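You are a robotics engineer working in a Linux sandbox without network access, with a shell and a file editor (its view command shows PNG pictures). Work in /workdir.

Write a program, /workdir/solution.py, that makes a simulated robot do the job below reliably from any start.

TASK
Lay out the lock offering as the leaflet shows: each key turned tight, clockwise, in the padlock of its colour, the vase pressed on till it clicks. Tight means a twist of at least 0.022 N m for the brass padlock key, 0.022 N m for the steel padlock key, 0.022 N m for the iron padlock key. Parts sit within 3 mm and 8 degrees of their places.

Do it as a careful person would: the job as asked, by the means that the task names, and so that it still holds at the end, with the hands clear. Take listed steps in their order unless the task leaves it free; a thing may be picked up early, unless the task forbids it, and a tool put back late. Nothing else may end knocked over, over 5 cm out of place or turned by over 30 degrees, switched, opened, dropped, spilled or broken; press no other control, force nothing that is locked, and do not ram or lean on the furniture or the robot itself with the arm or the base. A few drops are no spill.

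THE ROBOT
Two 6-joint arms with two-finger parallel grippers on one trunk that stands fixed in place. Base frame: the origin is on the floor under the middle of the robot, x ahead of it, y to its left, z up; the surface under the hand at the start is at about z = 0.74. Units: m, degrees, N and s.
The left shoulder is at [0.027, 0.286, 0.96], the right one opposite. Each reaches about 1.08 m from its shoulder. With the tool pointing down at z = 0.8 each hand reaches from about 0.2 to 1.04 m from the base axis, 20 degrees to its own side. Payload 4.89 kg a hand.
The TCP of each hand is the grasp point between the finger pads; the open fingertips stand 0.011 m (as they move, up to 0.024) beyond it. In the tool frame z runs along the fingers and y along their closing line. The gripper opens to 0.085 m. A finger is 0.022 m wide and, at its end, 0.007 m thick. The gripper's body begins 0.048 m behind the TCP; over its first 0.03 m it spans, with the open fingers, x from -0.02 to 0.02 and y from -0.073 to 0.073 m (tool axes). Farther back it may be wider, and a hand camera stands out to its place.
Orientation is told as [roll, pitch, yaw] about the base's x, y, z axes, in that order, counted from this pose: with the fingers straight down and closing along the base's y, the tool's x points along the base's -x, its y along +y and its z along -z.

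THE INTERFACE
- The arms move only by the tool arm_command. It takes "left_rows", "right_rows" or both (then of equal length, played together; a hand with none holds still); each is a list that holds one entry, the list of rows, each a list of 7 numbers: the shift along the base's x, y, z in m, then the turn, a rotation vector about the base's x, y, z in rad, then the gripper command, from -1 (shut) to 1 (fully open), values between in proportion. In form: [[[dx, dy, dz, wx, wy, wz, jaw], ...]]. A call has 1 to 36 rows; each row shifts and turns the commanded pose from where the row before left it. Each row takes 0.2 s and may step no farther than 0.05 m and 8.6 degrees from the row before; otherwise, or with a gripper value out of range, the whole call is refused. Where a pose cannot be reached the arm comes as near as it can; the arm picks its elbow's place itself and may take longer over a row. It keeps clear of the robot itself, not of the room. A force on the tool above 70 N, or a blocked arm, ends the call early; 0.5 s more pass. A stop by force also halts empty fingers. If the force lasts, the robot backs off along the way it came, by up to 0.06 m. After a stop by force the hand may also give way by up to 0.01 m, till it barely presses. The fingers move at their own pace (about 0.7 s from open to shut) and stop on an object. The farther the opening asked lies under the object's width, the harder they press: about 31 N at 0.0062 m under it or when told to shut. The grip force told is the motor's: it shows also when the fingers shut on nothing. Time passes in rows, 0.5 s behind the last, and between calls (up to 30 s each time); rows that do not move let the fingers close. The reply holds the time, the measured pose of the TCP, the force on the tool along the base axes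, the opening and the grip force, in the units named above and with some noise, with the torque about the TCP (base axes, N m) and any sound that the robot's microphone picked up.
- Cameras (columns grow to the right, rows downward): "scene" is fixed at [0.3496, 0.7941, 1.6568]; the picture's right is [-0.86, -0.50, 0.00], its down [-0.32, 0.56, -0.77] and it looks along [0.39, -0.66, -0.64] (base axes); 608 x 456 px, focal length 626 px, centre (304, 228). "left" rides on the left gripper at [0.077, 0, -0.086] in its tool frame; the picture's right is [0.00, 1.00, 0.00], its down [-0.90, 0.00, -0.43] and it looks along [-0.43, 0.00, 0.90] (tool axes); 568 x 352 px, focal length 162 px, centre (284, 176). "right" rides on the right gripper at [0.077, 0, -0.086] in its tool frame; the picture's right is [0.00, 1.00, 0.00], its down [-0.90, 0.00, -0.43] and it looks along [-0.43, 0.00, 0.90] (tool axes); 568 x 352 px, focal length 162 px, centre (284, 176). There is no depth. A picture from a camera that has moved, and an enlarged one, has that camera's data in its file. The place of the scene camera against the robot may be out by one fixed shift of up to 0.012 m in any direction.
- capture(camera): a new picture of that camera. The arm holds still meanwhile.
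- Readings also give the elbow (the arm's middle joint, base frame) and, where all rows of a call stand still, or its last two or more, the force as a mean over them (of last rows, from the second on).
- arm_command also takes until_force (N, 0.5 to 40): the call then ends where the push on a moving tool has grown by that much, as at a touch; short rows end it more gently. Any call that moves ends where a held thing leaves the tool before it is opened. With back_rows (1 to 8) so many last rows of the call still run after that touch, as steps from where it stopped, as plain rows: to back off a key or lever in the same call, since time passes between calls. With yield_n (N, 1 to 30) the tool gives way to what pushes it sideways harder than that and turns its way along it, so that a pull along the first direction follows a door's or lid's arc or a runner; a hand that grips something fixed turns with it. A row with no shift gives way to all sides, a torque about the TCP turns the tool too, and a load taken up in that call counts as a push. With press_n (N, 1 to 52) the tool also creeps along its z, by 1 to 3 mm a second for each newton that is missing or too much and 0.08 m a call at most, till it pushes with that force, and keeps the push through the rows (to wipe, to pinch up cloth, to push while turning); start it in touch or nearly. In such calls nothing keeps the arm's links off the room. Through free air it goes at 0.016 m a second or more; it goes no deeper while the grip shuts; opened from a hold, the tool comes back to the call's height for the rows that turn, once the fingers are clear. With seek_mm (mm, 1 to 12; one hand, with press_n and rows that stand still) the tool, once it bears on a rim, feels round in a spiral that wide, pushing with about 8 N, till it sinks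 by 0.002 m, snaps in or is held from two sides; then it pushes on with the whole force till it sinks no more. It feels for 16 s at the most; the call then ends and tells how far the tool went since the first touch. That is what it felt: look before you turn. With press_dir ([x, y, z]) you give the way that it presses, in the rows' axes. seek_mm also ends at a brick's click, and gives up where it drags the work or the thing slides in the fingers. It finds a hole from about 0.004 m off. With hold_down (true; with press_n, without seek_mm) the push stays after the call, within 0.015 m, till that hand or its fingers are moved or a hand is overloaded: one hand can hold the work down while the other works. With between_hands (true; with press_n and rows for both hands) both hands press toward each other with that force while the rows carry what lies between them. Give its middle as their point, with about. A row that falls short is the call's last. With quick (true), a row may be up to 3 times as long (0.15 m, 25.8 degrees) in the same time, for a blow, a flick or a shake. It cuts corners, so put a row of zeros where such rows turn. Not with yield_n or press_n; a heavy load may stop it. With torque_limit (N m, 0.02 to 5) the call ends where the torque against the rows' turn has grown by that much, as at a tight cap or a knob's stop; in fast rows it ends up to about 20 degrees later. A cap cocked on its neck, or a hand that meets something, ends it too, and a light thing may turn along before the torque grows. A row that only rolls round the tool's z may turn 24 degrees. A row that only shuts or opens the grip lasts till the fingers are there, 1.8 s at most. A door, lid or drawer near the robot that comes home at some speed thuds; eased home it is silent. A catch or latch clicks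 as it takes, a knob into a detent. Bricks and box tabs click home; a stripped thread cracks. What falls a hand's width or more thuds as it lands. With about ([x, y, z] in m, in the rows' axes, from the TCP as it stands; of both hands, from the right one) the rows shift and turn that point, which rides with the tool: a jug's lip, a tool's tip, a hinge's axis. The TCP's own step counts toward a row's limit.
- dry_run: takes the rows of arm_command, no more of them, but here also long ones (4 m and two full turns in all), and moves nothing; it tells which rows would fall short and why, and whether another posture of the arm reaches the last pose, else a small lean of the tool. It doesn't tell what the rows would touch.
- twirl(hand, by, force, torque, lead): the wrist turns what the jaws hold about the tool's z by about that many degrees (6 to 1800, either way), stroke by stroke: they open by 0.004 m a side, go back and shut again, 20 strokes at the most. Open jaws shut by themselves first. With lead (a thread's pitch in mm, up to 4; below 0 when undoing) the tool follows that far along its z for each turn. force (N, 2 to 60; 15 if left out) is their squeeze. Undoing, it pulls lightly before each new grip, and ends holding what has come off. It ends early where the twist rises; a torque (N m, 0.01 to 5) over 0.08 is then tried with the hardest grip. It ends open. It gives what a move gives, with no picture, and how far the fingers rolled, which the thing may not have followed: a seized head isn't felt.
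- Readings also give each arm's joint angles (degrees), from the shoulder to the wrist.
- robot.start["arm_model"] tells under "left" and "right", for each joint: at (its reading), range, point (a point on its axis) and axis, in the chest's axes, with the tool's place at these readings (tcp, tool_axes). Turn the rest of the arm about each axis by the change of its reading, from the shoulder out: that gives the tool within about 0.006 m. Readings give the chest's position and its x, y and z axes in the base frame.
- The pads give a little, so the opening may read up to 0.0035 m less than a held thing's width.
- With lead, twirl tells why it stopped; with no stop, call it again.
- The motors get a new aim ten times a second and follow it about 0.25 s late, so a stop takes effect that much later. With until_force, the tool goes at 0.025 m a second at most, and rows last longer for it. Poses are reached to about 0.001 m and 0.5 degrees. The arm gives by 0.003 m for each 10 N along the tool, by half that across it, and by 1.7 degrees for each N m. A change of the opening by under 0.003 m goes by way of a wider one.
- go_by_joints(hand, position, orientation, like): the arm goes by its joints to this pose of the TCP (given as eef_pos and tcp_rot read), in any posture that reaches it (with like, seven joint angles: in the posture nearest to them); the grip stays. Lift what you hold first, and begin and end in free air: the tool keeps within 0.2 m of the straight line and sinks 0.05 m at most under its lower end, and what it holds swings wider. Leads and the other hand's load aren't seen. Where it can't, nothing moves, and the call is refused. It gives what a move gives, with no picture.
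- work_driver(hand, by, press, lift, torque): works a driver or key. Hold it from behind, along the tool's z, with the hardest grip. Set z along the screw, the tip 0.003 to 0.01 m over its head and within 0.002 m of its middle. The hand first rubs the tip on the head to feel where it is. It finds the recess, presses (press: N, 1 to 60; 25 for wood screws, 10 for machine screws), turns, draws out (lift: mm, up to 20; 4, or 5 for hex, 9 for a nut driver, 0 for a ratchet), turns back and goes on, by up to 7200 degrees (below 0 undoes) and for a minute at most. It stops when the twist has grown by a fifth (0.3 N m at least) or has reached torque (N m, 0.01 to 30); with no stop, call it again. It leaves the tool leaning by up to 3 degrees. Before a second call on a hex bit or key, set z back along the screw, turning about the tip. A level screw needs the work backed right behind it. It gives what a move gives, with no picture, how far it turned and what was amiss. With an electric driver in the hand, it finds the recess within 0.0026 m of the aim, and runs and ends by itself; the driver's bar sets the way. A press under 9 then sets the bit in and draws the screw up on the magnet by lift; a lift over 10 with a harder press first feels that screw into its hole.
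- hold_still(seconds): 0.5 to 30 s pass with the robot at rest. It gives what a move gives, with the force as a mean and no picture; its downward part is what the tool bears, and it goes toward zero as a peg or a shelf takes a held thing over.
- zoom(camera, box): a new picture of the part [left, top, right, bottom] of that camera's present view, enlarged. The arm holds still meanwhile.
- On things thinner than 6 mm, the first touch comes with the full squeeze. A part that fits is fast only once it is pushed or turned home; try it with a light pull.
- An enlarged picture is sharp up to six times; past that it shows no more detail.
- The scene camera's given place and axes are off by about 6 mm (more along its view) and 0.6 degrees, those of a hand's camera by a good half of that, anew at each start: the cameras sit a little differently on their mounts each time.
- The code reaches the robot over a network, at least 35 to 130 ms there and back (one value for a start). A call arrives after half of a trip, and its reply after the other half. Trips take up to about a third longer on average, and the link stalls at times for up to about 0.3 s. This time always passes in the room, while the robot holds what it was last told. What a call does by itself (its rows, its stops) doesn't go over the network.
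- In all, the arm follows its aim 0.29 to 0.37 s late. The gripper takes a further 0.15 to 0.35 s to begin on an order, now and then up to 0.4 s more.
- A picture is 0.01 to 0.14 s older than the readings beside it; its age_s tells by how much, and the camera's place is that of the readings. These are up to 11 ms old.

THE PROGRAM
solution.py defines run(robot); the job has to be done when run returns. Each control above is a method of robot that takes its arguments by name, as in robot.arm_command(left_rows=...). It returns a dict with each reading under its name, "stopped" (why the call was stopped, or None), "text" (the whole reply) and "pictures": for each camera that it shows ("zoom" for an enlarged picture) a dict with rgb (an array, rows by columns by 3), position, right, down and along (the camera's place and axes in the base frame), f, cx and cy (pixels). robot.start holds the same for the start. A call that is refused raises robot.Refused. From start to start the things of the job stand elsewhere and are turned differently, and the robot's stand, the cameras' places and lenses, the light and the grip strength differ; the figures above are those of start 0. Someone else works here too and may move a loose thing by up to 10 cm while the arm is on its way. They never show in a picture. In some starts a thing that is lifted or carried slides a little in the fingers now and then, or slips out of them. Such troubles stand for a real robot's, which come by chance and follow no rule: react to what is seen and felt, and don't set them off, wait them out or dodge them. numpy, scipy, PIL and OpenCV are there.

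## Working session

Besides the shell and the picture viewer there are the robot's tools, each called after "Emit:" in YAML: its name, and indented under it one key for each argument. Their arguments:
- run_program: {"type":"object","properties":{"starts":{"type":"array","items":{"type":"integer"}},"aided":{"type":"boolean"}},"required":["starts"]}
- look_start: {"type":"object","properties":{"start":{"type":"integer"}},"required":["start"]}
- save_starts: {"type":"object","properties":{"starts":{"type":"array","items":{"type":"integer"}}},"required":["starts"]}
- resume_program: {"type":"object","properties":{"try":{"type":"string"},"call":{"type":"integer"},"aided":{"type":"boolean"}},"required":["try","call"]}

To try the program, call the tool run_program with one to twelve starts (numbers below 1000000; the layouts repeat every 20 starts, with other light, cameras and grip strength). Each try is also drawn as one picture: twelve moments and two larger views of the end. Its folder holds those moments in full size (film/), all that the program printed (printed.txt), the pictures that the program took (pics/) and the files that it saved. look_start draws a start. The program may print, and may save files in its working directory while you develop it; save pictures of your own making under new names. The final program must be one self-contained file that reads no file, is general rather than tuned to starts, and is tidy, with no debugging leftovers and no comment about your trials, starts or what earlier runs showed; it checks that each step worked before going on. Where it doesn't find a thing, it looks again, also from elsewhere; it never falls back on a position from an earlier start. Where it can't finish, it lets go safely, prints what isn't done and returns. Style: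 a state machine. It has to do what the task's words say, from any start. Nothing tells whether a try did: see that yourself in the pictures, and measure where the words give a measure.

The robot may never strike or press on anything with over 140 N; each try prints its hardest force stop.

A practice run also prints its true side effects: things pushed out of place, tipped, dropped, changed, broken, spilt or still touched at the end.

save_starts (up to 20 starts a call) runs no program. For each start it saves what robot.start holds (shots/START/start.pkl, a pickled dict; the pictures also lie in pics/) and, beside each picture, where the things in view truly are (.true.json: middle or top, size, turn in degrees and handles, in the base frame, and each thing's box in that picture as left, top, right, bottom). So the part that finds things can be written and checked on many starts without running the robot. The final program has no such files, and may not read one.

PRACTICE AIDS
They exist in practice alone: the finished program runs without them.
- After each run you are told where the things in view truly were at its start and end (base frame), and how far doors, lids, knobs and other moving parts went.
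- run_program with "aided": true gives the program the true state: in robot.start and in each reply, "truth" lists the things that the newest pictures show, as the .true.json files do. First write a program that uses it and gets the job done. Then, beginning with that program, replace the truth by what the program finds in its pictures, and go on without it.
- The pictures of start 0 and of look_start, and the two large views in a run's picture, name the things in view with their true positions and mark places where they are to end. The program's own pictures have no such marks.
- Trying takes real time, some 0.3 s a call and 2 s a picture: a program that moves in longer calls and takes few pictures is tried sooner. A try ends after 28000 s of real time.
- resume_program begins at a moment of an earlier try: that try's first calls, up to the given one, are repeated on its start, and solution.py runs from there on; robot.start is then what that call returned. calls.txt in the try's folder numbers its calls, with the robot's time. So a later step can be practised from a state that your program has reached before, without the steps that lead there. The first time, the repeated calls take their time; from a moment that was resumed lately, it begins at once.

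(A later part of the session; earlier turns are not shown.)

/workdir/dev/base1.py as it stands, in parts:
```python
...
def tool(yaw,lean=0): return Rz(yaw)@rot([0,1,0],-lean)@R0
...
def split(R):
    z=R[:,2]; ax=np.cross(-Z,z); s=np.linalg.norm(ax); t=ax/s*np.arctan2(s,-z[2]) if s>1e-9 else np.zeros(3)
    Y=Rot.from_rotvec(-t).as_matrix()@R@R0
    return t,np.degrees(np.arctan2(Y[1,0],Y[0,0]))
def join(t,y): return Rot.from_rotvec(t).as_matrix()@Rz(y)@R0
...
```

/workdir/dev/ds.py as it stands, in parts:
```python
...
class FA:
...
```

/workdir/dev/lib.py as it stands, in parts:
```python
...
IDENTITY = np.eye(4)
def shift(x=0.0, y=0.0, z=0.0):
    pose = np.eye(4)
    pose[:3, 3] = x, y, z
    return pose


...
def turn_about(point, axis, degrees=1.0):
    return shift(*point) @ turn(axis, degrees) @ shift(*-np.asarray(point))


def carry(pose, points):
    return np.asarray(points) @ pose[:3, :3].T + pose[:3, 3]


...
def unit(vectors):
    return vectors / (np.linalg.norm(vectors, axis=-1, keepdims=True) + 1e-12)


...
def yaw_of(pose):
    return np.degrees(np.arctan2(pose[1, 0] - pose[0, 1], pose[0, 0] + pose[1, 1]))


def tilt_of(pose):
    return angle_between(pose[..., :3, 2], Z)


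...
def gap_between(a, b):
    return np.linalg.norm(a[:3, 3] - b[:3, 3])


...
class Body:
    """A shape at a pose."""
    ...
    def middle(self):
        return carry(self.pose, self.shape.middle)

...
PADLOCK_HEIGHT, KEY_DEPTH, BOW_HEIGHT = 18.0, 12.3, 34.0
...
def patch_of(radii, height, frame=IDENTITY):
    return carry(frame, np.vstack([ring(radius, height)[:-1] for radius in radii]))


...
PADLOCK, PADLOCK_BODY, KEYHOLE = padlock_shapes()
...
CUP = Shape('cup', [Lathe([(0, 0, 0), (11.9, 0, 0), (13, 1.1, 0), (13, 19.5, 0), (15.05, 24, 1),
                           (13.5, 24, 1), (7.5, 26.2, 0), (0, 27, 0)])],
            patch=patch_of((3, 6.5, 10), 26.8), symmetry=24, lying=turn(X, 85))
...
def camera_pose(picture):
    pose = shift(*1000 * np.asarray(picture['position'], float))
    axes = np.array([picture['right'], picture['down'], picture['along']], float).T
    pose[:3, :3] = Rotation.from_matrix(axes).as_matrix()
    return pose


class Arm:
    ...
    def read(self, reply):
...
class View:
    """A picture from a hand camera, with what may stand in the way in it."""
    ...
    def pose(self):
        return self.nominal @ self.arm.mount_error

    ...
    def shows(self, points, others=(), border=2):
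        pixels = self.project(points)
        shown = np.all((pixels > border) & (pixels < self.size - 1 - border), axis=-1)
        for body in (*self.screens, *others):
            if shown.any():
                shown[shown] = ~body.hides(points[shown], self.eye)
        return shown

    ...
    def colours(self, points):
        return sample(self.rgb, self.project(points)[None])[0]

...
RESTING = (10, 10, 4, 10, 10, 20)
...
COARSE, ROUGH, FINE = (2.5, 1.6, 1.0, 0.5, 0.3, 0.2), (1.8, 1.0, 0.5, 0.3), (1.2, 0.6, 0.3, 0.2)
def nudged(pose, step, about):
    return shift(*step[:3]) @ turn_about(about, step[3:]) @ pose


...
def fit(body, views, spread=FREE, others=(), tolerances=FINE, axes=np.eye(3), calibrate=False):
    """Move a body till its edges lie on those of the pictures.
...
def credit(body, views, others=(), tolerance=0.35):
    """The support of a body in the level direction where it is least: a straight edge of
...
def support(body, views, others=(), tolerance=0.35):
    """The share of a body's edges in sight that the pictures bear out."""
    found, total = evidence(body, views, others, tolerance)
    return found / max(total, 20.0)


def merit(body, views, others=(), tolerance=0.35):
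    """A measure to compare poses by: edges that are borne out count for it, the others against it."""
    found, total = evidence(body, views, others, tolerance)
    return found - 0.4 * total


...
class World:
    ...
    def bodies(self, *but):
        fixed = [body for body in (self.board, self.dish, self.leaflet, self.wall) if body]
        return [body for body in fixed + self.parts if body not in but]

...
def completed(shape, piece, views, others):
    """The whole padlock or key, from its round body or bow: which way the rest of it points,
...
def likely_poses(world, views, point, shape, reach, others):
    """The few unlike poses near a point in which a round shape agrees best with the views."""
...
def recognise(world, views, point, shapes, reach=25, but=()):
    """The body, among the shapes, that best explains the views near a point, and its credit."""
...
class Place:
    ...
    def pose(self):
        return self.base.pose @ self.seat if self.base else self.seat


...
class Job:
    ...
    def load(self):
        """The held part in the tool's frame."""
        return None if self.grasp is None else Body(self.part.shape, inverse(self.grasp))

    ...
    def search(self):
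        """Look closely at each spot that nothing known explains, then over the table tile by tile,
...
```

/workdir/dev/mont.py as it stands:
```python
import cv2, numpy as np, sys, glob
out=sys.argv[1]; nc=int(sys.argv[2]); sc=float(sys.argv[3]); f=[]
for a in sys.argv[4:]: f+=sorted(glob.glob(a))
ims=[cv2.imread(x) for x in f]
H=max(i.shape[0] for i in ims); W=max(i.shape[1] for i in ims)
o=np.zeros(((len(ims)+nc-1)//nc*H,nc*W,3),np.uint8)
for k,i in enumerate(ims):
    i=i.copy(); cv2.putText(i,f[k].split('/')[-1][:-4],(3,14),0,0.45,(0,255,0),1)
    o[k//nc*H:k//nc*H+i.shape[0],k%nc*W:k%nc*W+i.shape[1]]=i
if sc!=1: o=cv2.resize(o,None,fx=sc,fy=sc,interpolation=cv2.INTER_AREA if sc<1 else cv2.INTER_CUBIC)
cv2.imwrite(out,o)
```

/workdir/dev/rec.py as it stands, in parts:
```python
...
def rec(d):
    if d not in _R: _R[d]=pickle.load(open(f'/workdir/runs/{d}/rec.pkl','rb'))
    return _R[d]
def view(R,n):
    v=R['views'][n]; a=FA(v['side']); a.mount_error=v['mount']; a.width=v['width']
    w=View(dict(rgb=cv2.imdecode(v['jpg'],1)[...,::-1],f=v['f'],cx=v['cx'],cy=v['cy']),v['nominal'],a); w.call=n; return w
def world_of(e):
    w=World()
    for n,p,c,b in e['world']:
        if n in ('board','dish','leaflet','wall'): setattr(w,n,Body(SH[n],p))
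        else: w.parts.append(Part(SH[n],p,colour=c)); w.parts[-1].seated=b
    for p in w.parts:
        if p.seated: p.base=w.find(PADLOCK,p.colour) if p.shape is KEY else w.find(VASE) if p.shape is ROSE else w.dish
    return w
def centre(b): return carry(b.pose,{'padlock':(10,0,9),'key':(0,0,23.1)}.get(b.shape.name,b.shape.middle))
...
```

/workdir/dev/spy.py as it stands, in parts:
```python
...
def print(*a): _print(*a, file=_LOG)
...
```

View /workdir/v/m1.png

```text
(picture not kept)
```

```bash
cd /workdir; cat src/d_view.py
```

```text
# --------------------------------------------------------------------------- pictures

def sample(image, pixels):
    """Bilinear samples of an image at pixel places of shape (rows, columns, 2)."""
    return cv2.remap(image, pixels.astype(np.float32), None, cv2.INTER_LINEAR,
                     borderMode=cv2.BORDER_REPLICATE)


def edge_field(rgb, blur=0.8):
    """Per pixel: the three entries of the colour gradient's tensor, and the brightness."""
    smooth = cv2.GaussianBlur(rgb, (0, 0), blur)
    du, dv = (cv2.Scharr(smooth, -1, *order, scale=1 / 32) for order in ((1, 0), (0, 1)))
    light = np.sqrt((cv2.GaussianBlur(rgb, (0, 0), 2.0) ** 2).sum(axis=-1)) + 30
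    return np.dstack([(du * du).sum(axis=-1), (du * dv).sum(axis=-1), (dv * dv).sum(axis=-1), light])


def slope_across(field, nu, nv):
    """The colour gradient along a normal; it fades for edges that run another way."""
    uu, uv, vv = field[..., 0], field[..., 1], field[..., 2]
    across = nu * nu * uu + 2 * nu * nv * uv + nv * nv * vv
    return np.sqrt((across - 4 * (uu + vv - across)).clip(0))


def edge_strength(slope, light):
    contrast = slope / light
    return contrast ** 2 / (contrast ** 2 + 0.018 ** 2)


class View:
    """A picture from a hand camera, with what may stand in the way in it."""

    def __init__(self, picture, nominal, arm):
        self.rgb = np.asarray(picture['rgb'], np.float32)
        self.size = np.array(self.rgb.shape[1::-1])
        self.focal, self.centre = picture['f'], np.array([picture['cx'], picture['cy']]) - 0.5
        self.nominal, self.arm = nominal, arm
        self.tool = nominal @ inverse(CAMERA_MOUNT)
        self.screens = [Body(hand_shape(round(arm.width)), self.tool)]
        self.pictures, self.fields = {None: self.rgb}, {}

    def picture(self, tints=None):
        if tints not in self.pictures:
            self.pictures[tints] = tints(self.rgb)
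        return self.pictures[tints]

    def field(self, tints=None):
        if tints not in self.fields:
            self.fields[tints] = edge_field(self.picture(tints))
        return self.fields[tints]

    @property
    def pose(self):
        return self.nominal @ self.arm.mount_error

    @property
    def eye(self):
        return self.pose[:3, 3]

    def project(self, points):
        pose = self.pose
        seen = (points - pose[:3, 3]) @ pose[:3, :3]
        return self.centre + self.focal * seen[..., :2] / seen[..., 2:].clip(1e-3)

    def pixel_size(self, point):
        return (point - self.eye) @ self.pose[:3, 2] / self.focal

    def on_level(self, pixels, height):
        """Where the rays through the pixels meet a level plane."""
        rays = np.insert((pixels - self.centre) / self.focal, 2, 1, axis=-1) @ self.pose[:3, :3].T
        return self.eye + rays * (height - self.eye[2]) / rays[..., 2:].clip(None, -1e-3)

    def shows(self, points, others=(), border=2):
        pixels = self.project(points)
        shown = np.all((pixels > border) & (pixels < self.size - 1 - border), axis=-1)
        for body in (*self.screens, *others):
            if shown.any():
                shown[shown] = ~body.hides(points[shown], self.eye)
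        return shown

    def outline(self, body, others=()):
        """A body's edge samples in sight, with their pixels, their normals in the picture, the
        directions in space that these stand for, and the pixels to a millimetre along them."""
        edges = body.edges(self.eye)
        edges = edges[self.shows(edges[:, :3], others)]
        points, tangents = edges[:, :3], edges[:, 3:6]
        pixels = self.project(points)
        normals = unit(self.project(points + 0.1 * tangents) - pixels)[:, ::-1] * [-1, 1]
        aside = np.cross(tangents, unit(points - self.eye))
        weights = edges[:, 6] * np.linalg.norm(aside, axis=1)
        aside = unit(aside)
        scale = np.sum((self.project(points + 0.1 * aside) - pixels) * normals, axis=1) / 0.1
        return points, weights, pixels, normals, aside * np.sign(scale)[:, None], np.abs(scale)

    def edges_near(self, pixels, normals, reach, tints):
        """Offsets and strengths of the picture's edges along each normal."""
        steps = np.arange(-reach - 1, reach + 2)
        field = sample(self.field(tints), pixels[:, None] + steps[:, None] * normals[:, None])
        slope = slope_across(field, normals[:, :1], normals[:, 1:])
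        before, here, after = slope[:, :-2], slope[:, 1:-1], slope[:, 2:]
        peak = (here > before) & (here >= after)
        bend = np.where(peak, 2 * here - before - after, np.inf)
        return (steps[1:-1] + 0.5 * (after - before) / bend,
                peak * edge_strength(here, field[:, 1:-1, 3]))

    def colours(self, points):
        return sample(self.rgb, self.project(points)[None])[0]

    def overhead(self, centre, reach, cell, tints=None):
        """The picture as it lies on the level plane through centre: x to the right, y downward."""
        count = int(reach / cell)
        steps = np.arange(-count, count + 1) * cell
        points = centre + np.dstack([*np.meshgrid(steps, steps), np.zeros((len(steps),) * 2)])
        blur = max(0.3, 0.45 * cell / self.pixel_size(centre))
        return sample(cv2.GaussianBlur(self.picture(tints), (0, 0), blur), self.project(points)), points

    def cover(self, solids, grow):
        """Mask of the pixels that posed solids cover, grown by so many pixels."""
        mask = np.zeros(self.rgb.shape[:2], np.uint8)
        frame = np.float32([(0, 0), (1, 0), (1, 1), (0, 1)] * self.size)
        for pose, solid in solids:
            points = carry(pose, solid.skin())
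            depth = (points - self.eye) @ self.pose[:3, 2] - 20
            front, back = depth > 0, depth <= 0
            share = depth[front, None] / (depth[front, None] - depth[back])
            cuts = points[front, None] + share[..., None] * (points[back] - points[front, None])
            pixels = self.project(np.vstack([points[front], cuts.reshape(-1, 3)]))
            if len(pixels) > 2:
                area, shown = cv2.intersectConvexConvex(cv2.convexHull(np.float32(pixels)), frame)
                if area > 0:
                    cv2.fillConvexPoly(mask, np.rint(shown).astype(np.int32), 1)
        return cv2.dilate(mask, np.ones((2 * grow + 1,) * 2)) > 0


# --------------------------------------------------------------------------- fitting shapes

FREE = (30, 30, 10, 25, 25, 45)     # how far a fit may go: along x, y, z and about x, y, z
RESTING = (10, 10, 4, 10, 10, 20)
LEVEL = (30, 30, 0.3, 0.3, 0.3, 45)
STANDING = (30, 30, 0.01, 0.01, 0.01, 45)
MOUNT_SPREAD = (2.5, 2.5, 6, 0.3, 0.3, 0.3)
COARSE, ROUGH, FINE = (2.5, 1.6, 1.0, 0.5, 0.3, 0.2), (1.8, 1.0, 0.5, 0.3), (1.2, 0.6, 0.3, 0.2)


def nudged(pose, step, about):
    return shift(*step[:3]) @ turn_about(about, step[3:]) @ pose


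def matches(body, view, others, tolerance):
    """Edge samples of a body with the picture's edges that may belong to them, in millimetres."""
    points, weights, pixels, normals, aside, scale = view.outline(body, others)
    if len(points) < 8:
        return None
    width = max(tolerance * (2.5 if body.shape.tints else 1), 0.7 / np.median(scale))
    offsets, strengths = view.edges_near(pixels, normals, int(2.5 * width * np.median(scale)) + 1,
                                         body.shape.tints)
    return points, weights, aside, offsets / scale[:, None], strengths, width


def effects(points, aside, about, axes):
    """How far small shifts and turns in the given axes move edge samples sideways."""
    return np.c_[aside @ axes, np.radians(np.cross(points - about, aside)) @ axes]


def fit(body, views, spread=FREE, others=(), tolerances=FINE, axes=np.eye(3), calibrate=False):
    """Move a body till its edges lie on those of the pictures.
    With calibrate, the camera's place on the hand is found along with it."""
    stiffness = 1 / np.square(np.r_[spread, MOUNT_SPREAD if calibrate else ()])
    body, gone = Body(body.shape, body.pose), np.zeros(len(stiffness))
    for tolerance in tolerances:
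        middle, terms = body.middle, []
        for view in views:
            match = matches(body, view, others, tolerance)
            if match:
                points, weights, aside, *edges = match
                effect = effects(points, aside, middle, axes)
                if calibrate:
                    effect = np.c_[effect, -effects(points, aside, view.eye, view.pose[:3, :3])]
                terms.append((effect, weights, *edges))
        step = np.zeros(len(stiffness))
        for _ in range(8):
            normal, pull = np.diag(stiffness), -stiffness * gone
            for effect, weights, offsets, strengths, width in terms:
                misses = (offsets - (effect @ step)[:, None]) / width
                belief = strengths * np.exp(-0.5 * misses ** 2)
                belief *= (weights / (belief.sum(axis=1) + 0.3) / (2 * width) ** 2)[:, None]
                normal += effect.T @ (effect * belief.sum(axis=1, keepdims=True))
                pull += effect.T @ (belief * offsets).sum(axis=1)
            step = np.linalg.solve(normal, pull)
        gone += step
        body.pose = nudged(body.pose, np.r_[axes @ step[:3], axes @ step[3:6]], middle)
        if calibrate:
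            arm = views[0].arm
            arm.mount_error = arm.mount_error @ nudged(IDENTITY, step[6:], np.zeros(3))
    return body


def findings(body, views, others, tolerance):
    """For a body's edge samples in sight: their weights, how well the pictures bear each out,
    and the direction across each."""
    rows = [np.zeros((0, 5))]
    for view in views:
        match = matches(body, view, others, tolerance)
        if match:
            _, weights, aside, offsets, strengths, width = match
            found = np.max(strengths * np.exp(-0.5 * (offsets / width) ** 2), axis=1)
            rows.append(np.c_[weights, found, aside])
    rows = np.vstack(rows)
    return rows[:, 0], rows[:, 1], rows[:, 2:]


def evidence(body, views, others=(), tolerance=0.35):
    """How much of a body's edges the pictures bear out, and how much of them is in sight."""
    weights, found, _ = findings(body, views, others, tolerance)
    return weights @ found, weights.sum()


def credit(body, views, others=(), tolerance=0.35):
    """The support of a body in the level direction where it is least: a straight edge of
    something else, or a glimpse, earns none."""
    weights, found, aside = findings(body, views, others, tolerance)
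    angles = np.arange(0, np.pi, np.pi / 12)
    shares = weights[:, None] * (unit(aside[:, :2]) @ [np.cos(angles), np.sin(angles)]) ** 4
    return np.min(found @ shares / (shares.sum(axis=0) + 6))


def support(body, views, others=(), tolerance=0.35):
    """The share of a body's edges in sight that the pictures bear out."""
    found, total = evidence(body, views, others, tolerance)
    return found / max(total, 20.0)


def merit(body, views, others=(), tolerance=0.35):
    """A measure to compare poses by: edges that are borne out count for it, the others against it."""
    found, total = evidence(body, views, others, tolerance)
    return found - 0.4 * total


def best_fit(bodies, views, spread=FREE, others=(), **options):
    """The best of the fits from several first guesses, and its support."""
    fits = [fit(body, views, spread, others, **options) for body in bodies]
    best = max(fits, key=lambda body: merit(body, views, others))
    return best, support(best, views, others)


WAYS = 12       # the directions of edges that a scan tells apart


def level_cells(view, points, tangents, centre, cell):
    """Where a view sees edge samples on the level through centre: their cells and directions."""
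    here, ahead = (view.on_level(view.project(points + s * tangents), centre[2])[:, :2] for s in (0, 0.1))
    way = np.arctan2(*(ahead - here).T[::-1]) / np.pi + 0.5
    return np.rint((here - centre[:2]) / cell).astype(int), np.rint(way * WAYS).astype(int) % WAYS


def edge_maps(view, centre, count, cell, tints, others):
    """For each direction, the cells round centre in which the view has an edge of no known body."""
    picture, points = view.overhead(centre, (count + 0.5) * cell, cell, tints)
    field, pixels = edge_field(picture, 0.6), view.project(points)
    others = () if tints else others
    screens = [*view.screens, *(body for body in others if body.shape is LEAFLET)]
    covered = view.cover([(body.pose, solid) for body in screens for solid in body.shape.solids[:8]], 3)
    shown = np.all((pixels > 1) & (pixels < view.size - 2), axis=-1)
    shown &= sample(np.uint8(covered), pixels) == 0
    known = np.zeros((WAYS, *shown.shape), np.uint8)
    for body in others:
        places, tangents, _ = np.hsplit(body.edges(view.eye), (3, 6))
        for along in range(-2, 3):
            cells, way = level_cells(view, places + along * cell * tangents, tangents, centre, cell)
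            near = np.abs(cells).max(axis=1, initial=0) <= count
            known[way[near], count + cells[near, 1], count + cells[near, 0]] = 1
    known |= np.roll(known, 1, axis=0) | np.roll(known, -1, axis=0)
    block, maps = np.ones((3, 3)), []
    for way, angle in enumerate(np.arange(WAYS) * np.pi / WAYS):
        strength = edge_strength(slope_across(field, np.cos(angle), np.sin(angle)), 1.5 * field[..., 3])
        maps.append(cv2.dilate(strength * shown * (1 - 0.8 * cv2.dilate(known[way], block)), block))
    return np.float32(maps - 0.7 * np.mean(maps, axis=0))


def scan(views, bodies, reach, cell, others=(), rises=(0,)):
    """Slide bodies that share their middle up to reach over each of some levels round it;
    gives each at the place where its edges agree best with the views, with a score."""
    shape, centre, span = bodies[0].shape, bodies[0].middle, int(reach / cell)
    border = int(np.linalg.norm(shape.high - shape.low) / cell * 0.75)
    volumes = np.zeros((len(bodies), len(rises), 2 * span + 1, 2 * span + 1), np.float32)
    for view in views:
        maps = edge_maps(view, centre, border + span, cell, shape.tints, others)
        windows = np.lib.stride_tricks.sliding_window_view(maps, (2 * span + 1,) * 2, axis=(1, 2))
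        parallax, _ = level_cells(view, centre + np.outer(rises, Z), X, centre, cell)
        for body, volume in zip(bodies, volumes):
            edges = body.edges(view.eye)
            edges = edges[::len(edges) // 90 + 1]
            cells, way = level_cells(view, edges[:, :3], edges[:, 3:6], centre, cell)
            columns, rows = (border + cells.clip(-border, border)).T
            weights = np.float32(edges[:, 6] / edges[:, 6].sum())
            scores = np.tensordot(weights, windows[way, rows, columns], 1)
            scores = cv2.GaussianBlur(scores, (3, 3), 0)
            volume += [np.roll(scores, -step[::-1], axis=(0, 1)) for step in parallax]
    found = []
    for body, volume in zip(bodies, volumes):
        level, row, column = np.unravel_index(np.argmax(volume), volume.shape)
        moved = shift((column - span) * cell, (row - span) * cell, rises[level]) @ body.pose
        found.append((volume.max() / len(views), Body(shape, moved)))
    return found
```

```bash
cd /workdir; cat dev/r8.py; cat dev/rec.py; cat runs/029_start165/pics/084_zoom.json; grep -n "padlock" runs/030_start165/log.txt | sed -n 1,14p | cut -c1-190
```

```text
# why does recognise fail: r8.py RUN k (k-th recognise event) shape
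from rec import *
d,k,sh=sys.argv[1],int(sys.argv[2]),SH[sys.argv[3]]; R=rec(d)
e=[e for e in R['events'] if e['kind']=='recognise'][k]; w=world_of(e); vs=[view(R,n) for n in e['views']]; others=w.bodies()
print(e['point'],[(n,t['centre'],t['tilt']) for n,t in e['truth'].items() if shape_of(n) is sh])
gs=likely_poses(w,vs,e['point'],ROUND_PIECES.get(sh,sh),32,others)
fs=[fit(g,vs,RESTING,others,ROUGH) for g in gs]
for g,f in sorted(zip(gs,fs),key=lambda a:-merit(a[1],vs,others)):
    b=completed(sh,f,vs,others)
    print(g.middle.round(),round(tilt_of(g.pose)),'->',b.middle.round(1),round(tilt_of(b.pose)),f'merit {merit(b,vs,others):.0f} credit {credit(b,vs,others):.2f}',plausible(w,b,vs,others),[round(float(o.distance(b.skin).min()),1) for o in others[:4]],round(w.gap_under(b),1))
best=completed(sh,max(fs,key=lambda f:merit(f,vs,others)),vs,others); ims=[]
for v in vs:
    im=v.rgb[...,::-1].clip(0,255).astype(np.uint8).copy()
    for b,c in [(best,(0,255,0))]+[(o,(0,255,255)) for o in others[:3]]:
        for p in v.outline(b,[])[2]: cv2.circle(im,tuple(np.rint(p).astype(int)),1,c,-1)
    ims.append(np.hstack([im,(v.picture(rose_tints)*4).clip(0,255).astype(np.uint8)[...,::-1]]))
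cv2.imwrite('../v/m1.png',np.vstack(ims))
# recorded runs: views and worlds
import sys,glob,pickle; sys.path.insert(0,'/workdir/dev')
from ds import *
cv2.setNumThreads(1)
SH={s.name:s for s in (BOARD,DISH,LEAFLET,WALL,KEY,PADLOCK,CUP,VASE,ROSE)}
_R={}
def rec(d):
    if d not in _R: _R[d]=pickle.load(open(f'/workdir/runs/{d}/rec.pkl','rb'))
    return _R[d]
def view(R,n):
    v=R['views'][n]; a=FA(v['side']); a.mount_error=v['mount']; a.width=v['width']
    w=View(dict(rgb=cv2.imdecode(v['jpg'],1)[...,::-1],f=v['f'],cx=v['cx'],cy=v['cy']),v['nominal'],a); w.call=n; return w
def world_of(e):
    w=World()
    for n,p,c,b in e['world']:
        if n in ('board','dish','leaflet','wall'): setattr(w,n,Body(SH[n],p))
        else: w.parts.append(Part(SH[n],p,colour=c)); w.parts[-1].seated=b
    for p in w.parts:
        if p.seated: p.base=w.find(PADLOCK,p.colour) if p.shape is KEY else w.find(VASE) if p.shape is ROSE else w.dish
    return w
def centre(b): return carry(b.pose,{'padlock':(10,0,9),'key':(0,0,23.1)}.get(b.shape.name,b.shape.middle))
def unknown(e,w,slack=6):
    """true parts that the world does not have"""
    return {n:t for n,t in e['truth'].items() if shape_of(n) and not any(p.shape is shape_of(n) and np.linalg.norm(centre(p)-1e3*np.array(t['centre']))<slack for p in w.parts)}
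{"position": [0.5043, 0.1147, 0.9331], "right": [0.9657, 0.2597, -0.0044], "down": [0.2363, -0.8714, 0.4301], "along": [0.1078, -0.4164, -0.9028], "f": 519.0, "cx": 272.8, "cy": 227.2, "age_s": 0.117}12:   recognise [650. 144. 760.] padlock 0.71
13:   recognise [733. 138. 760.] padlock 0.70
14:   recognise [519.  56. 760.] padlock 0.69
15:    key (834.2,-319.0,751.7) yaw 89.8 tilt 1.6  err [ 0.9 -0.5 -0.3] [steel padlock key yaw -90.0 tilt 0] [[109.0, 96.0, 89.0], [91.0, 82.0, 77.0]]
16:    key (834.5,-272.2,751.7) yaw 91.0 tilt 1.7  err [ 0.8  0.7 -0.2] [brass padlock key yaw -90.0 tilt 0] [[120.0, 83.0, 35.0], [116.0, 81.0, 31.0]]
17:    key (834.0,-227.4,751.7) yaw 90.0 tilt 1.5  err [ 0.4  0.4 -0.2] [iron padlock key yaw -90.0 tilt 0] [[47.0, 43.0, 39.0], [52.0, 46.0, 42.0]]
23:    padlock (668.3,164.7,749.0) yaw -120.7 tilt 0.0  err [0.2 0.1 0. ] [iron padlock yaw -121.0 tilt 0] [[58.0, 59.0, 59.0], [62.0, 63.0, 62.0]]
24:    padlock (748.9,157.8,749.0) yaw -130.6 tilt 0.0  err [-0.6  0.2 -0. ] [steel padlock yaw -131.0 tilt 0] [[173.0, 168.0, 152.0], [211.0, 206.0, 188.0]]
25:    padlock (534.2,40.5,740.0) yaw 114.4 tilt 0.0  err [-0.9 -0.4 -0. ] [brass padlock yaw 115.0 tilt 0] [[157.0, 124.0, 44.0], [189.0, 154.0, 56.0]]
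26:== prepare #73 t=158 iron padlock
28:== pick #73 t=158 iron padlock
29:   track padlock True 0.78 d [-0.2 -0.2 -0. ] -0.1 err [ 0.1 -0.1 -0. ] [iro
30:    (668.2,165.7,820.2) yaw -120.8 tilt 0.1  err [0.1 0.1 0.2] [iron padlock yaw -120.0 tilt 0] w 39.5
31:== bring #89 t=186 iron padlock
```

```bash
cd /workdir/dev; cat > unaided.py <<'E'
# views of a run that has no record, with the calibration of a recorded run on the same start
from rec import *
import json
def loose_view(run,name,R,side,width=85):
    p=json.load(open(f'/workdir/runs/{run}/pics/{name}.json')); p['rgb']=cv2.imread(f'/workdir/runs/{run}/pics/{name}.png')[...,::-1]
    v=[v for v in R['views'].values() if v['side']==side][-1]; a=FA(side); a.mount_error=v['mount']; a.width=width
    return View(p,camera_pose(p),a)
E
cat > r9.py <<'E'
from unaided import *
R=rec('030_start165'); e=[e for e in R['events'] if e['kind']=='recognise'][-1 if 0 else 7]; print(e['point'],e['body'][0]); w=world_of(e)
print([R['views'][n]['side'] for n in e['views']])
for side in ('left','right'):
    vs=[loose_view('029_start165',n,R,side) for n in ('084_zoom','087_zoom')]; others=w.bodies()
    for shapes in ([PADLOCK],[PADLOCK,CUP]):
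        b,s=recognise(w,vs,e['point'],shapes,32); print(side,b.shape.name,b.middle.round(1),yaw_of(b.pose),tilt_of(b.pose),s)
    gs=likely_poses(w,vs,e['point'],PADLOCK_BODY,32,others); fs=sorted([fit(g,vs,RESTING,others,ROUGH) for g in gs],key=lambda b:-merit(b,vs,others))
    for f in fs[:3]:
        b=completed(PADLOCK,f,vs,others); print('  ',f.middle.round(1),round(tilt_of(f.pose)),round(tilt_of(b.pose)),round(yaw_of(b.pose)),credit(b,vs,others).round(2),support(Body(KEYHOLE,b.pose),vs,others,.5).round(2),merit(b,vs,others).round())
E
OMP_NUM_THREADS=1 python3 r9.py
```

```text
[518.73712257  56.35547121 760.        ] padlock
['left', 'left']
left padlock [530.3  48.4 749. ] 114.16530121844015 0.00022354852824686336 0.6817183980555469
left padlock [530.3  48.4 749. ] 114.16530121844015 0.00022354852824686336 0.6817183980555469
   [534.3  40.2 748.1] 0 0 114 0.68 0.65 122.0
   [534.3  40.2 748.1] 0 0 114 0.68 0.65 122.0
   [534.3  40.2 748.2] 0 0 114 0.68 0.65 122.0
right padlock [533.4  49.6 748.3] -45.15726754372909 164.87384599389515 0.3233939032290415
right padlock [533.4  49.6 748.3] -45.15726754372909 164.87384599389515 0.3233939032290415
   [530.1  41.5 758.1] 87 77 9 0.14 0.01 -33.0
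   [537.7  41.7 750.4] 19 159 -70 0.34 0.0 2.0
   [537.5  41.6 749.9] 17 165 -45 0.32 0.0 -2.0
```

```bash
cd /workdir/dev; cat > r9.py <<'E'
from unaided import *
R=rec('030_start165')
for n in ('124','147','157','159','178','198'):
  for side in ('left',):
    v=loose_view('029_start165',n+'_zoom',R,side); print(n,v.tool[:3,3].round(),'lean',round(180-tilt_of(v.tool)),v.tool[:3,2].round(2),'closing',v.tool[:3,1].round(2))
E
OMP_NUM_THREADS=1 python3 r9.py; grep -A12 "prepare.*brass padlock" ../runs/030_start165/log.txt | cut -c1-170 | head -16; cat r7.py
```

```text
124 [748. 158. 850.] lean 0 [ 0.   -0.01 -1.  ] closing [-0.56  0.83 -0.01]
147 [529.  52. 840.] lean 43 [ 0.27 -0.62 -0.73] closing [ 0.91  0.41 -0.  ]
157 [568.  44. 843.] lean 45 [-0.7   0.01 -0.71] closing [0.   1.   0.01]
159 [568.  45. 777.] lean 46 [-0.71  0.01 -0.7 ] closing [0.   1.   0.02]
178 [584.   7. 876.] lean 0 [-0. -0. -1.] closing [-0.97 -0.26  0.  ]
198 [566.  -2. 841.] lean 22 [ 0.06  0.36 -0.93] closing [-0.99  0.14 -0.02]
== prepare #130 t=257 brass padlock
   plan right cost 0.0 hold 13,4.5,0.0,40 lean 0 swing 0 to (787.0,-78.0,766.9) yaw 0.3 tilt 0.1 cpu 0.1
== pick #130 t=257 brass padlock
   track padlock True 0.83 d [ 0.1  0.2 -0.2] 0.3 err [-0.8 -0.3 -0.2] [bra
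    (535.0,40.3,812.0) yaw 114.8 tilt 0.1  err [-0.1  0.4 -0. ] [brass padlock yaw 115.0 tilt 0] w 39.9
== bring #145 t=287 brass padlock
   load 0.81 d [-0.3  0.2  0.2] rot [-0.   0.2  0. ] err [ 0.2 -0.2 -0.2] [brass padlock yaw 0.0 tilt 0]
   track dish True 0.76 d [0.4 0.  0.1] 0.1 err [ 0.3 -0.2  0.3] [cop
    (786.2,-77.3,836.8) yaw 0.5 tilt 0.2  err [ 0.2 -0.2 -0.2] [brass padlock yaw 0.0 tilt 0] w 39.9
== put #148 t=292 brass padlock
   load 0.86 d [ 0.3 -0.4 -0.2] rot [ 0.1  0.1 -0.1] err [ 0.4 -0.4 -0.3] [brass padlock yaw 0.0 tilt 0]
   track dish True 0.85 d [ 0.2 -0.   0. ] -0.1 err [ 0.6 -0.2  0.4] [cop
== verify #158 t=309 brass padlock
from rec import *
import time
d,call=sys.argv[1],int(sys.argv[2]); R=rec(d)
e=[e for e in R['events'] if e['kind']=='judge' and e['views'][-1]<=call][-1]; w=world_of(e); J=Job.__new__(Job); J.world=w
p=min(w.parts,key=lambda p:gap_between(p.pose,e['body'][1])); p.base=None
for q in w.parts: q.fast=q is not p
t0=time.time(); h=J.home(p)
for name,pl in (('direct',h and plan_transfer(w,p,[h])),('rest',plan_rest(w,p))):
    print(name, pl and (pl.side,round(pl.cost,1),pl.hold,180-tilt_of(p.pose@pl.grasp)),time.time()-t0)
```

```bash
cd /workdir/dev; cat > r9.py <<'E'
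from unaided import *
R=rec('030_start165'); e=[e for e in R['events'] if e['kind']=='recognise'][7]; w=world_of(e)
rng=np.random.default_rng(0)
vs=[loose_view('029_start165',n,R,'left') for n in ('084_zoom','087_zoom')]; m=vs[0].arm.mount_error; print(m[:3,3])
off=R['views'][e['views'][0]]['nominal'][:3,3]-vs[0].nominal[:3,3]; print(off)
for k in range(16):
    vs=[loose_view('029_start165',n,R,'left') for n in ('084_zoom','087_zoom')]
    mm=m@nudged(IDENTITY,rng.normal(size=6)*(.4,.4,.6,.05,.05,.05),np.zeros(3)); o=rng.normal(size=3)*1.5
    for v in vs: v.arm.mount_error=mm; v.nominal=shift(*o)@v.nominal
    pt=e['point']+rng.normal(size=3)*(4,4,0)
    b,s=recognise(w,vs,pt,[PADLOCK,CUP],32); print(o.round(1),b.shape.name,b.middle.round(1),round(yaw_of(b.pose)),round(tilt_of(b.pose)),round(s,2),support(Body(KEYHOLE,b.pose),vs,w.bodies(),.5).round(2))
E
OMP_NUM_THREADS=1 python3 r9.py
```

```text
[-3.09571005 -0.49347862 -2.9484862 ]
[-2.2  2.6  0.7]
[ 2.   1.4 -1.1] padlock [532.6  49.7 749.1] 114 0 0.68 0.27
[ 0.6  1.6 -0.2] padlock [530.9  48.7 749. ] 115 0 0.44 0.49
[-1.5 -0.3 -0.2] padlock [528.9  48.2 749. ] 114 0 0.69 0.62
[2.  1.2 0.4] padlock [532.2  49.4 749. ] 114 0 0.54 0.58
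[-1.9  0.6  0.6] padlock [529.6  48.6 749. ] 115 0 0.46 0.46
[2.4 2.  1. ] padlock [532.8  50.3 749. ] 114 0 0.66 0.64
[0.1 3.  0.3] padlock [530.6  51.5 749. ] 114 0 0.68 0.64
[-0.4  2.4 -0.6] padlock [529.4  50.7 749. ] 114 0 0.48 0.54
[-0.2 -1.6  1.3] padlock [530.6  46.8 749. ] 114 0 0.67 0.62
[ 1.  -1.1  2.1] padlock [532.2  46.1 749. ] 118 0 0.44 0.48
[-2.1  0.4 -0.9] padlock [528.4  48.9 749. ] 114 0 0.66 0.63
[-3.5  1.8  0.5] padlock [527.4  50.3 749. ] 114 0 0.64 0.64
[-0.4  0.1 -1.3] padlock [530.3  48.5 746.5] 114 1 0.62 0.61
[-0.8 -0.4  2.7] padlock [530.   48.  749.1] 114 0 0.69 0.35
[ 0.9 -0.2 -2.2] padlock [532.1  48.3 746.4] 115 1 0.46 0.52
[-0.7  2.1  0.5] padlock [529.5  50.5 749. ] 114 0 0.65 0.6
```

```bash
cd /workdir/dev; cat > r10.py <<'E'
from unaided import *
import os
def darkness(body,views,others):
    out=[]
    for v in views:
        if unit(v.eye-body.middle)@body.pose[:3,2]<0.3: continue
        a,b=(carry(body.pose,patch_of(r,PADLOCK_HEIGHT)) for r in ((1,2.5,4),(11.5,16)))
        a,b=(p[v.shows(p,others)] for p in (a,b))
        if len(a)>10 and len(b)>10: out.append(np.percentile(v.colours(a).sum(1),15)/np.percentile(v.colours(b).sum(1),30))
    return out
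rows=[]
for f in sorted(glob.glob('/workdir/runs/*/rec.pkl')):
    d=f.split('/')[-2]; R=pickle.load(open(f,'rb'))
    for e in R['events']:
        if e['kind'] in('recognise','judge') and e['body'] and e['body'][0]=='padlock' and e['truth']:
            b=Body(PADLOCK,e['body'][1]); ts=[(np.linalg.norm(centre(b)-1e3*np.array(t['centre'])),n,t) for n,t in e['truth'].items() if n.endswith('padlock')]
            dist,n,t=min(ts,key=lambda a:a[0])
            if dist>5: continue
            if any(k.endswith('key') and np.linalg.norm(np.subtract(q['centre'],t['centre']))<.03 for k,q in e['truth'].items()): continue
            if e['kind']=='judge' and t['tilt']<20 and hash((d,e['views'][0]))%4: continue
            vs=[view(R,k) for k in e['views']]; w=world_of(e); others=[o for o in w.bodies() if gap_between(o.pose,b.pose)>20]
            wrong=abs(tilt_of(b.pose)-t['tilt'])>40
            flip=turn_about(PADLOCK.middle,X,180)
            if wrong: b=Body(PADLOCK,b.pose@flip)
            front=darkness(b,vs,others); back=darkness(Body(PADLOCK,b.pose@flip),vs,others)
            rows.append((d,n,t['tilt'],wrong,np.round(front,2).tolist(),np.round(back,2).tolist(),round(support(Body(KEYHOLE,b.pose),vs,others,.5),2)))
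pickle.dump(rows,open('faces.pkl','wb'))
for m in ('brass','steel','iron'):
    fr=np.array([x for r in rows if r[1].startswith(m) for x in r[4]]); bk=np.array([x for r in rows if r[1].startswith(m) for x in r[5]])
    print(m,len(fr),np.percentile(fr,[0,50,90,99,100]).round(2),'back',len(bk),np.sort(bk)[:12])
print([r for r in rows if r[3]])
print(np.percentile([r[6] for r in rows if r[2]<20],[0,1,5,50]))
E
time OMP_NUM_THREADS=1 python3 r10.py
```

```text
brass 143 [0.01 0.06 0.1  0.18 0.18] back 0 []
steel 142 [0.   0.06 0.13 0.25 0.26] back 12 [0.98000002 0.98000002 0.98000002 0.98000002 0.98000002 1.
 1.         1.00999999 1.00999999 1.00999999 1.00999999 1.00999999]
iron 139 [0.   0.02 0.03 0.09 0.1 ] back 0 []
[]
[0.63   0.6397 0.71   0.85  ]
real	0m11.230s
user	0m10.102s
sys	0m0.544s
```

```bash
cd /workdir; for s in 178 166 161; do echo "-- $s"; grep -n -E "padlock|key" runs/029_start$s/printed.txt | cut -c1-90; done; grep -h -E "padlock: .*turned" runs/02[5-9]_*/log.txt runs/030*/log.txt runs/029*/printed.txt | wc -l
```

```text
-- 178
1:iron padlock: 0.7 mm off, -0.4 mm up, tilted 0.8, turned -0.2
2:brass padlock: 0.9 mm off, -0.4 mm up, tilted 1.0, turned -0.2
3:steel padlock: 0.7 mm off, -0.5 mm up, tilted 0.3, turned -0.1
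4:steel key: 0.1 mm off, 0.9 mm up, tilted 1.0, turned 0.6
5:steel key: turned by 187 degrees, to a twist of 0.096 N m
6:steel key: 0.1 mm off, 0.3 mm up, tilted 1.1, turned 1.6
7:steel padlock: 0.4 mm off, -0.5 mm up, tilted 0.1, turned -6.3
8:steel padlock: 0.7 mm off, -0.4 mm up, tilted 1.2, turned -0.7
9:brass key: 0.1 mm off, 0.0 mm up, tilted 1.6, turned 0.5
10:brass key: turned by 186 degrees, to a twist of 0.097 N m
11:brass key: 0.3 mm off, -0.1 mm up, tilted 0.2, turned -0.0
12:brass padlock: 0.5 mm off, -0.9 mm up, tilted 0.4, turned -6.4
13:brass padlock: 0.6 mm off, -0.8 mm up, tilted 1.8, turned 6.8
14:brass padlock: 0.5 mm off, -0.6 mm up, tilted 1.7, turned 1.2
15:iron key: 0.3 mm off, 0.8 mm up, tilted 2.5, turned -0.6
16:iron key: turned by 186 degrees, to a twist of 0.102 N m
17:iron key: 0.1 mm off, 0.3 mm up, tilted 3.0, turned -0.8
18:iron padlock: 0.6 mm off, -0.6 mm up, tilted 0.8, turned -5.8
19:iron padlock: 0.6 mm off, -0.5 mm up, tilted 0.2, turned -0.2
-- 166
1:brass padlock: 0.7 mm off, -0.6 mm up, tilted 0.6, turned -4.5
2:brass padlock: 0.5 mm off, -0.6 mm up, tilted 0.4, turned 0.2
3:steel padlock: 0.1 mm off, -0.4 mm up, tilted 0.5, turned 0.3
4:iron padlock: 0.4 mm off, -0.1 mm up, tilted 0.3, turned -0.6
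5:steel key: 0.2 mm off, 0.5 mm up, tilted 2.6, turned 2.1
6:steel key: turned by 188 degrees, to a twist of 0.088 N m
7:steel key: 0.1 mm off, 0.4 mm up, tilted 1.2, turned 2.0
8:steel padlock: 0.7 mm off, -0.4 mm up, tilted 0.2, turned -6.4
9:steel padlock: 0.5 mm off, -0.5 mm up, tilted 0.3, turned 0.8
10:brass key: 0.4 mm off, 0.5 mm up, tilted 1.4, turned -0.6
11:brass key: turned by 81 degrees, to a twist of 0.008 N m
12:brass key: 0.2 mm off, 0.9 mm up, tilted 2.9, turned -78.1
13:brass key: turned by 108 degrees, to a twist of 0.099 N m
14:brass key: 0.1 mm off, 0.2 mm up, tilted 2.6, turned -0.6
15:brass padlock: 0.6 mm off, -0.6 mm up, tilted 0.6, turned -6.0
16:brass padlock: 0.6 mm off, -0.4 mm up, tilted 0.7, turned 6.6
17:brass padlock: 0.9 mm off, -0.1 mm up, tilted 0.8, turned -0.9
18:iron key: 0.3 mm off, 0.3 mm up, tilted 2.2, turned 0.2
19:iron key: turned by 187 degrees, to a twist of 0.075 N m
20:iron key: 0.5 mm off, 0.7 mm up, tilted 2.7, turned 0.6
21:iron padlock: 0.7 mm off, -0.2 mm up, tilted 0.2, turned -6.5
22:iron padlock: 0.5 mm off, -0.3 mm up, tilted 0.7, turned -1.0
-- 161
1:brass padlock: 0.2 mm off, -0.3 mm up, tilted 0.7, turned -0.6
2:steel padlock: 0.7 mm off, -0.6 mm up, tilted 0.2, turned -0.1
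3:iron padlock: 0.6 mm off, -0.3 mm up, tilted 0.5, turned -0.2
4:steel key: 0.1 mm off, 0.8 mm up, tilted 1.7, turned -0.9
5:steel key: turned by 188 degrees, to a twist of 0.063 N m
6:steel key: 0.1 mm off, 0.6 mm up, tilted 2.0, turned -1.3
7:steel padlock: 0.7 mm off, -0.6 mm up, tilted 0.2, turned -6.3
8:steel padlock: 0.6 mm off, -0.3 mm up, tilted 0.7, turned 0.1
9:brass key: 0.4 mm off, 0.8 mm up, tilted 1.4, turned -4.6
10:brass key: turned by 181 degrees, to a twist of 0.078 N m
11:brass key: 0.3 mm off, 0.2 mm up, tilted 2.7, turned -4.3
12:brass padlock: 0.6 mm off, -0.5 mm up, tilted 0.8, turned -2.0
13:iron key: 0.4 mm off, -0.2 mm up, tilted 3.1, turned 0.1
14:iron key: turned by 186 degrees, to a twist of 0.098 N m
15:iron key: 0.2 mm off, 0.2 mm up, tilted 2.5, turned -0.4
16:iron padlock: 0.9 mm off, -0.5 mm up, tilted 0.5, turned -5.5
17:iron padlock: 0.3 mm off, -0.3 mm up, tilted 0.9, turned 1.5
23:brass padlock: 0.5 mm off, -0.6 mm up, tilted 0.8, turned -6.5
24:brass padlock: 0.6 mm off, -0.5 mm up, tilted 0.6, turned 0.3
350
```

```bash
cd /workdir/dev; cat > st.py <<'E'
# straighten statistics
import re,glob
import numpy as np
rows=[]
for f in sorted(glob.glob('/workdir/runs/0[23][0-9]_*/log.txt')):
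    L=open(f).read().splitlines(); last={}
    for i,l in enumerate(L):
        m=re.match(r'(\w+) padlock: ([\d.]+) mm off.*turned (-?[\d.]+)',l)
        if m: last[m[1]]=float(m[3])
        m=re.match(r'== straighten #(\d+) t=\d+ (\w+)',l)
        if m:
            seg=L[i:i+14]; p=next((x for x in seg if x.startswith('   plan')),''); a=next((re.search(r'turned (-?[\d.]+)',x)[1] for x in seg if re.match(m[2]+' padlock: .*turned',x)),None)
            dish=next((x.split(']')[1].split()[0] for x in seg if 'track dish' in x),'')
            if a: rows.append((f.split('/')[-2],m[1],m[2],last.get(m[2]),float(a),dish,' '.join(p.split()[1:8])))
print(len(rows),np.percentile([r[4] for r in rows],[0,5,50,95,100]))
for r in rows:
    if abs(r[4])>2.4: print(r)
E
python3 st.py
```

```text
105 [-3.6  -0.88  0.4   2.16  7.  ]
('020_start2', '385', 'iron', -6.1, 2.9, '0.0', 'left cost 0.8 hold 14.5,4,0.0,40 lean 0')
('023_start18', '202', 'iron', -3.9, 6.3, '-0.0', 'left cost 0.4 hold 13,4.5,0.0,40 lean 0')
('023_start18', '224', 'iron', 6.3, -3.6, '-0.0', 'left cost 0.2 hold 13,4.5,0.0,40 lean 0')
('023_start18', '246', 'iron', -3.6, 7.0, '0.0', 'left cost 0.4 hold 13,4.5,0.0,40 lean 0')
```

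```bash
cd /workdir; grep -A9 -E "== straighten #(202|224|246)" runs/023_start18/log.txt | cut -c1-150; P=runs/029_start178/pics; awk '$2>560 && $2<800' runs/029_start178/calls.txt | grep -c zoom; ls $P | grep png | sed -n 68,100p | tr '\n' ' '
```

```text
== straighten #202 t=372 iron padlock
   track padlock True 0.60 d [ 0.1  0.  -0.1] -3.3 err [-11.4 -16.9  -1.2] [
   plan left cost 0.4 hold 13,4.5,0.0,40 lean 0 swing 0 to (661.2,24.5,766.6) yaw -119.9 tilt 0.1 cpu 0.2
== verify #220 t=402 iron padlock
   track dish True 0.63 d [-0.1 -0.1  0.2] -0.0 err [-0.4  0.1  0. ] [cop
   judge 0.57
iron padlock: 1.1 mm off, -0.4 mm up, tilted 0.9, turned 6.3
    (661.0,24.2,766.5) yaw -113.5 tilt 0.8  err [ -7.9 -18.1  -0.6] [iron padlock yaw 66.0 tilt 0] w 85.5
== straighten #224 t=411 iron padlock
   track padlock True 0.62 d [ 0.1  0.6 -0.1] -0.4 err [ -7.9 -17.5  -0.7] [
   plan left cost 0.2 hold 13,4.5,0.0,40 lean 0 swing 0 to (661.1,24.4,766.8) yaw -119.9 tilt 0.1 cpu 0.3
== verify #242 t=442 iron padlock
   track dish True 0.62 d [ 0.1  0.1 -0.5] -0.0 err [-0.4  0.3 -0.5] [cop
   judge 0.58
iron padlock: 0.8 mm off, -0.8 mm up, tilted 0.4, turned -3.6
    (660.8,24.2,765.5) yaw -123.5 tilt 0.2  err [-10.7 -17.2  -1.5] [iron padlock yaw 60.0 tilt 0] w 85.5
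== straighten #246 t=448 iron padlock
   track padlock True 0.61 d [-0.2  0.   0.1] -2.7 err [-11.3 -16.9  -1.5] [
   plan left cost 0.4 hold 13,4.5,0.0,40 lean 0 swing 0 to (661.2,24.5,766.3) yaw -119.9 tilt 0.2 cpu 0.3
== verify #264 t=480 iron padlock
   track dish True 0.65 d [0.1 0.  0. ] 0.0 err [-0.3  0.3 -0.5] [cop
   judge 0.59
iron padlock: 1.2 mm off, -0.9 mm up, tilted 0.7, turned 7.0
    (661.1,24.3,765.6) yaw -112.9 tilt 0.5  err [ -7.8 -18.   -1.5] [iron padlock yaw 66.0 tilt 0] w 85.2
== prepare #268 t=486 steel key
   plan left cost 0.5 hold 34.0,12,0.0,24.6 lean 16 swing 0 to (661.1,105.9,771.3) yaw 119.8 tilt 0.4 cpu 0.0
16
299_zoom.png 301_zoom.png 304_zoom.png 321_zoom.png 323_zoom.png 326_zoom.png 338_zoom.png 339_zoom.png 341_zoom.png 347_zoom.png 350_zoom.png 353_zoom.png 380_zoom.png 382_zoom.png 386_zoom.png 404_zoom.png 406_zoom.png 408_zoom.png 427_zoom.png 429_zoom.png 431_zoom.png 440_zoom.png 441_zoom.png 443_zoom.png 453_zoom.png 455_zoom.png 457_zoom.png 541_zoom.png 543_zoom.png 545_zoom.png 564_zoom.png 566_zoom.png 568_zoom.png 
```

```bash
cd /workdir; P=runs/029_start178/pics; python3 dev/mont.py v/m1.png 3 0.8 $P/35[03]_zoom.png $P/38[026]_zoom.png $P/40[468]_zoom.png $P/427_zoom.png; grep -n zoom runs/029_start178/calls.txt | sed -n 62,84p | awk '{printf "%s@%s ",$1,$2}'
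```

```text
281:281@502.1 283:283@505.8 286:286@511.5 297:297@531.7 298:298@531.8 300:300@535.3 306:306@547.0 308:308@550.6 311:311@561.5 337:337@605.5 339:339@609.1 342:342@617.9 359:359@648.9 361:361@652.5 363:363@654.5 381:381@685.2 383:383@688.9 385:385@691.2 394:394@707.6 395:395@707.6 397:397@711.0 406:406@727.7 408:408@731.3 
```

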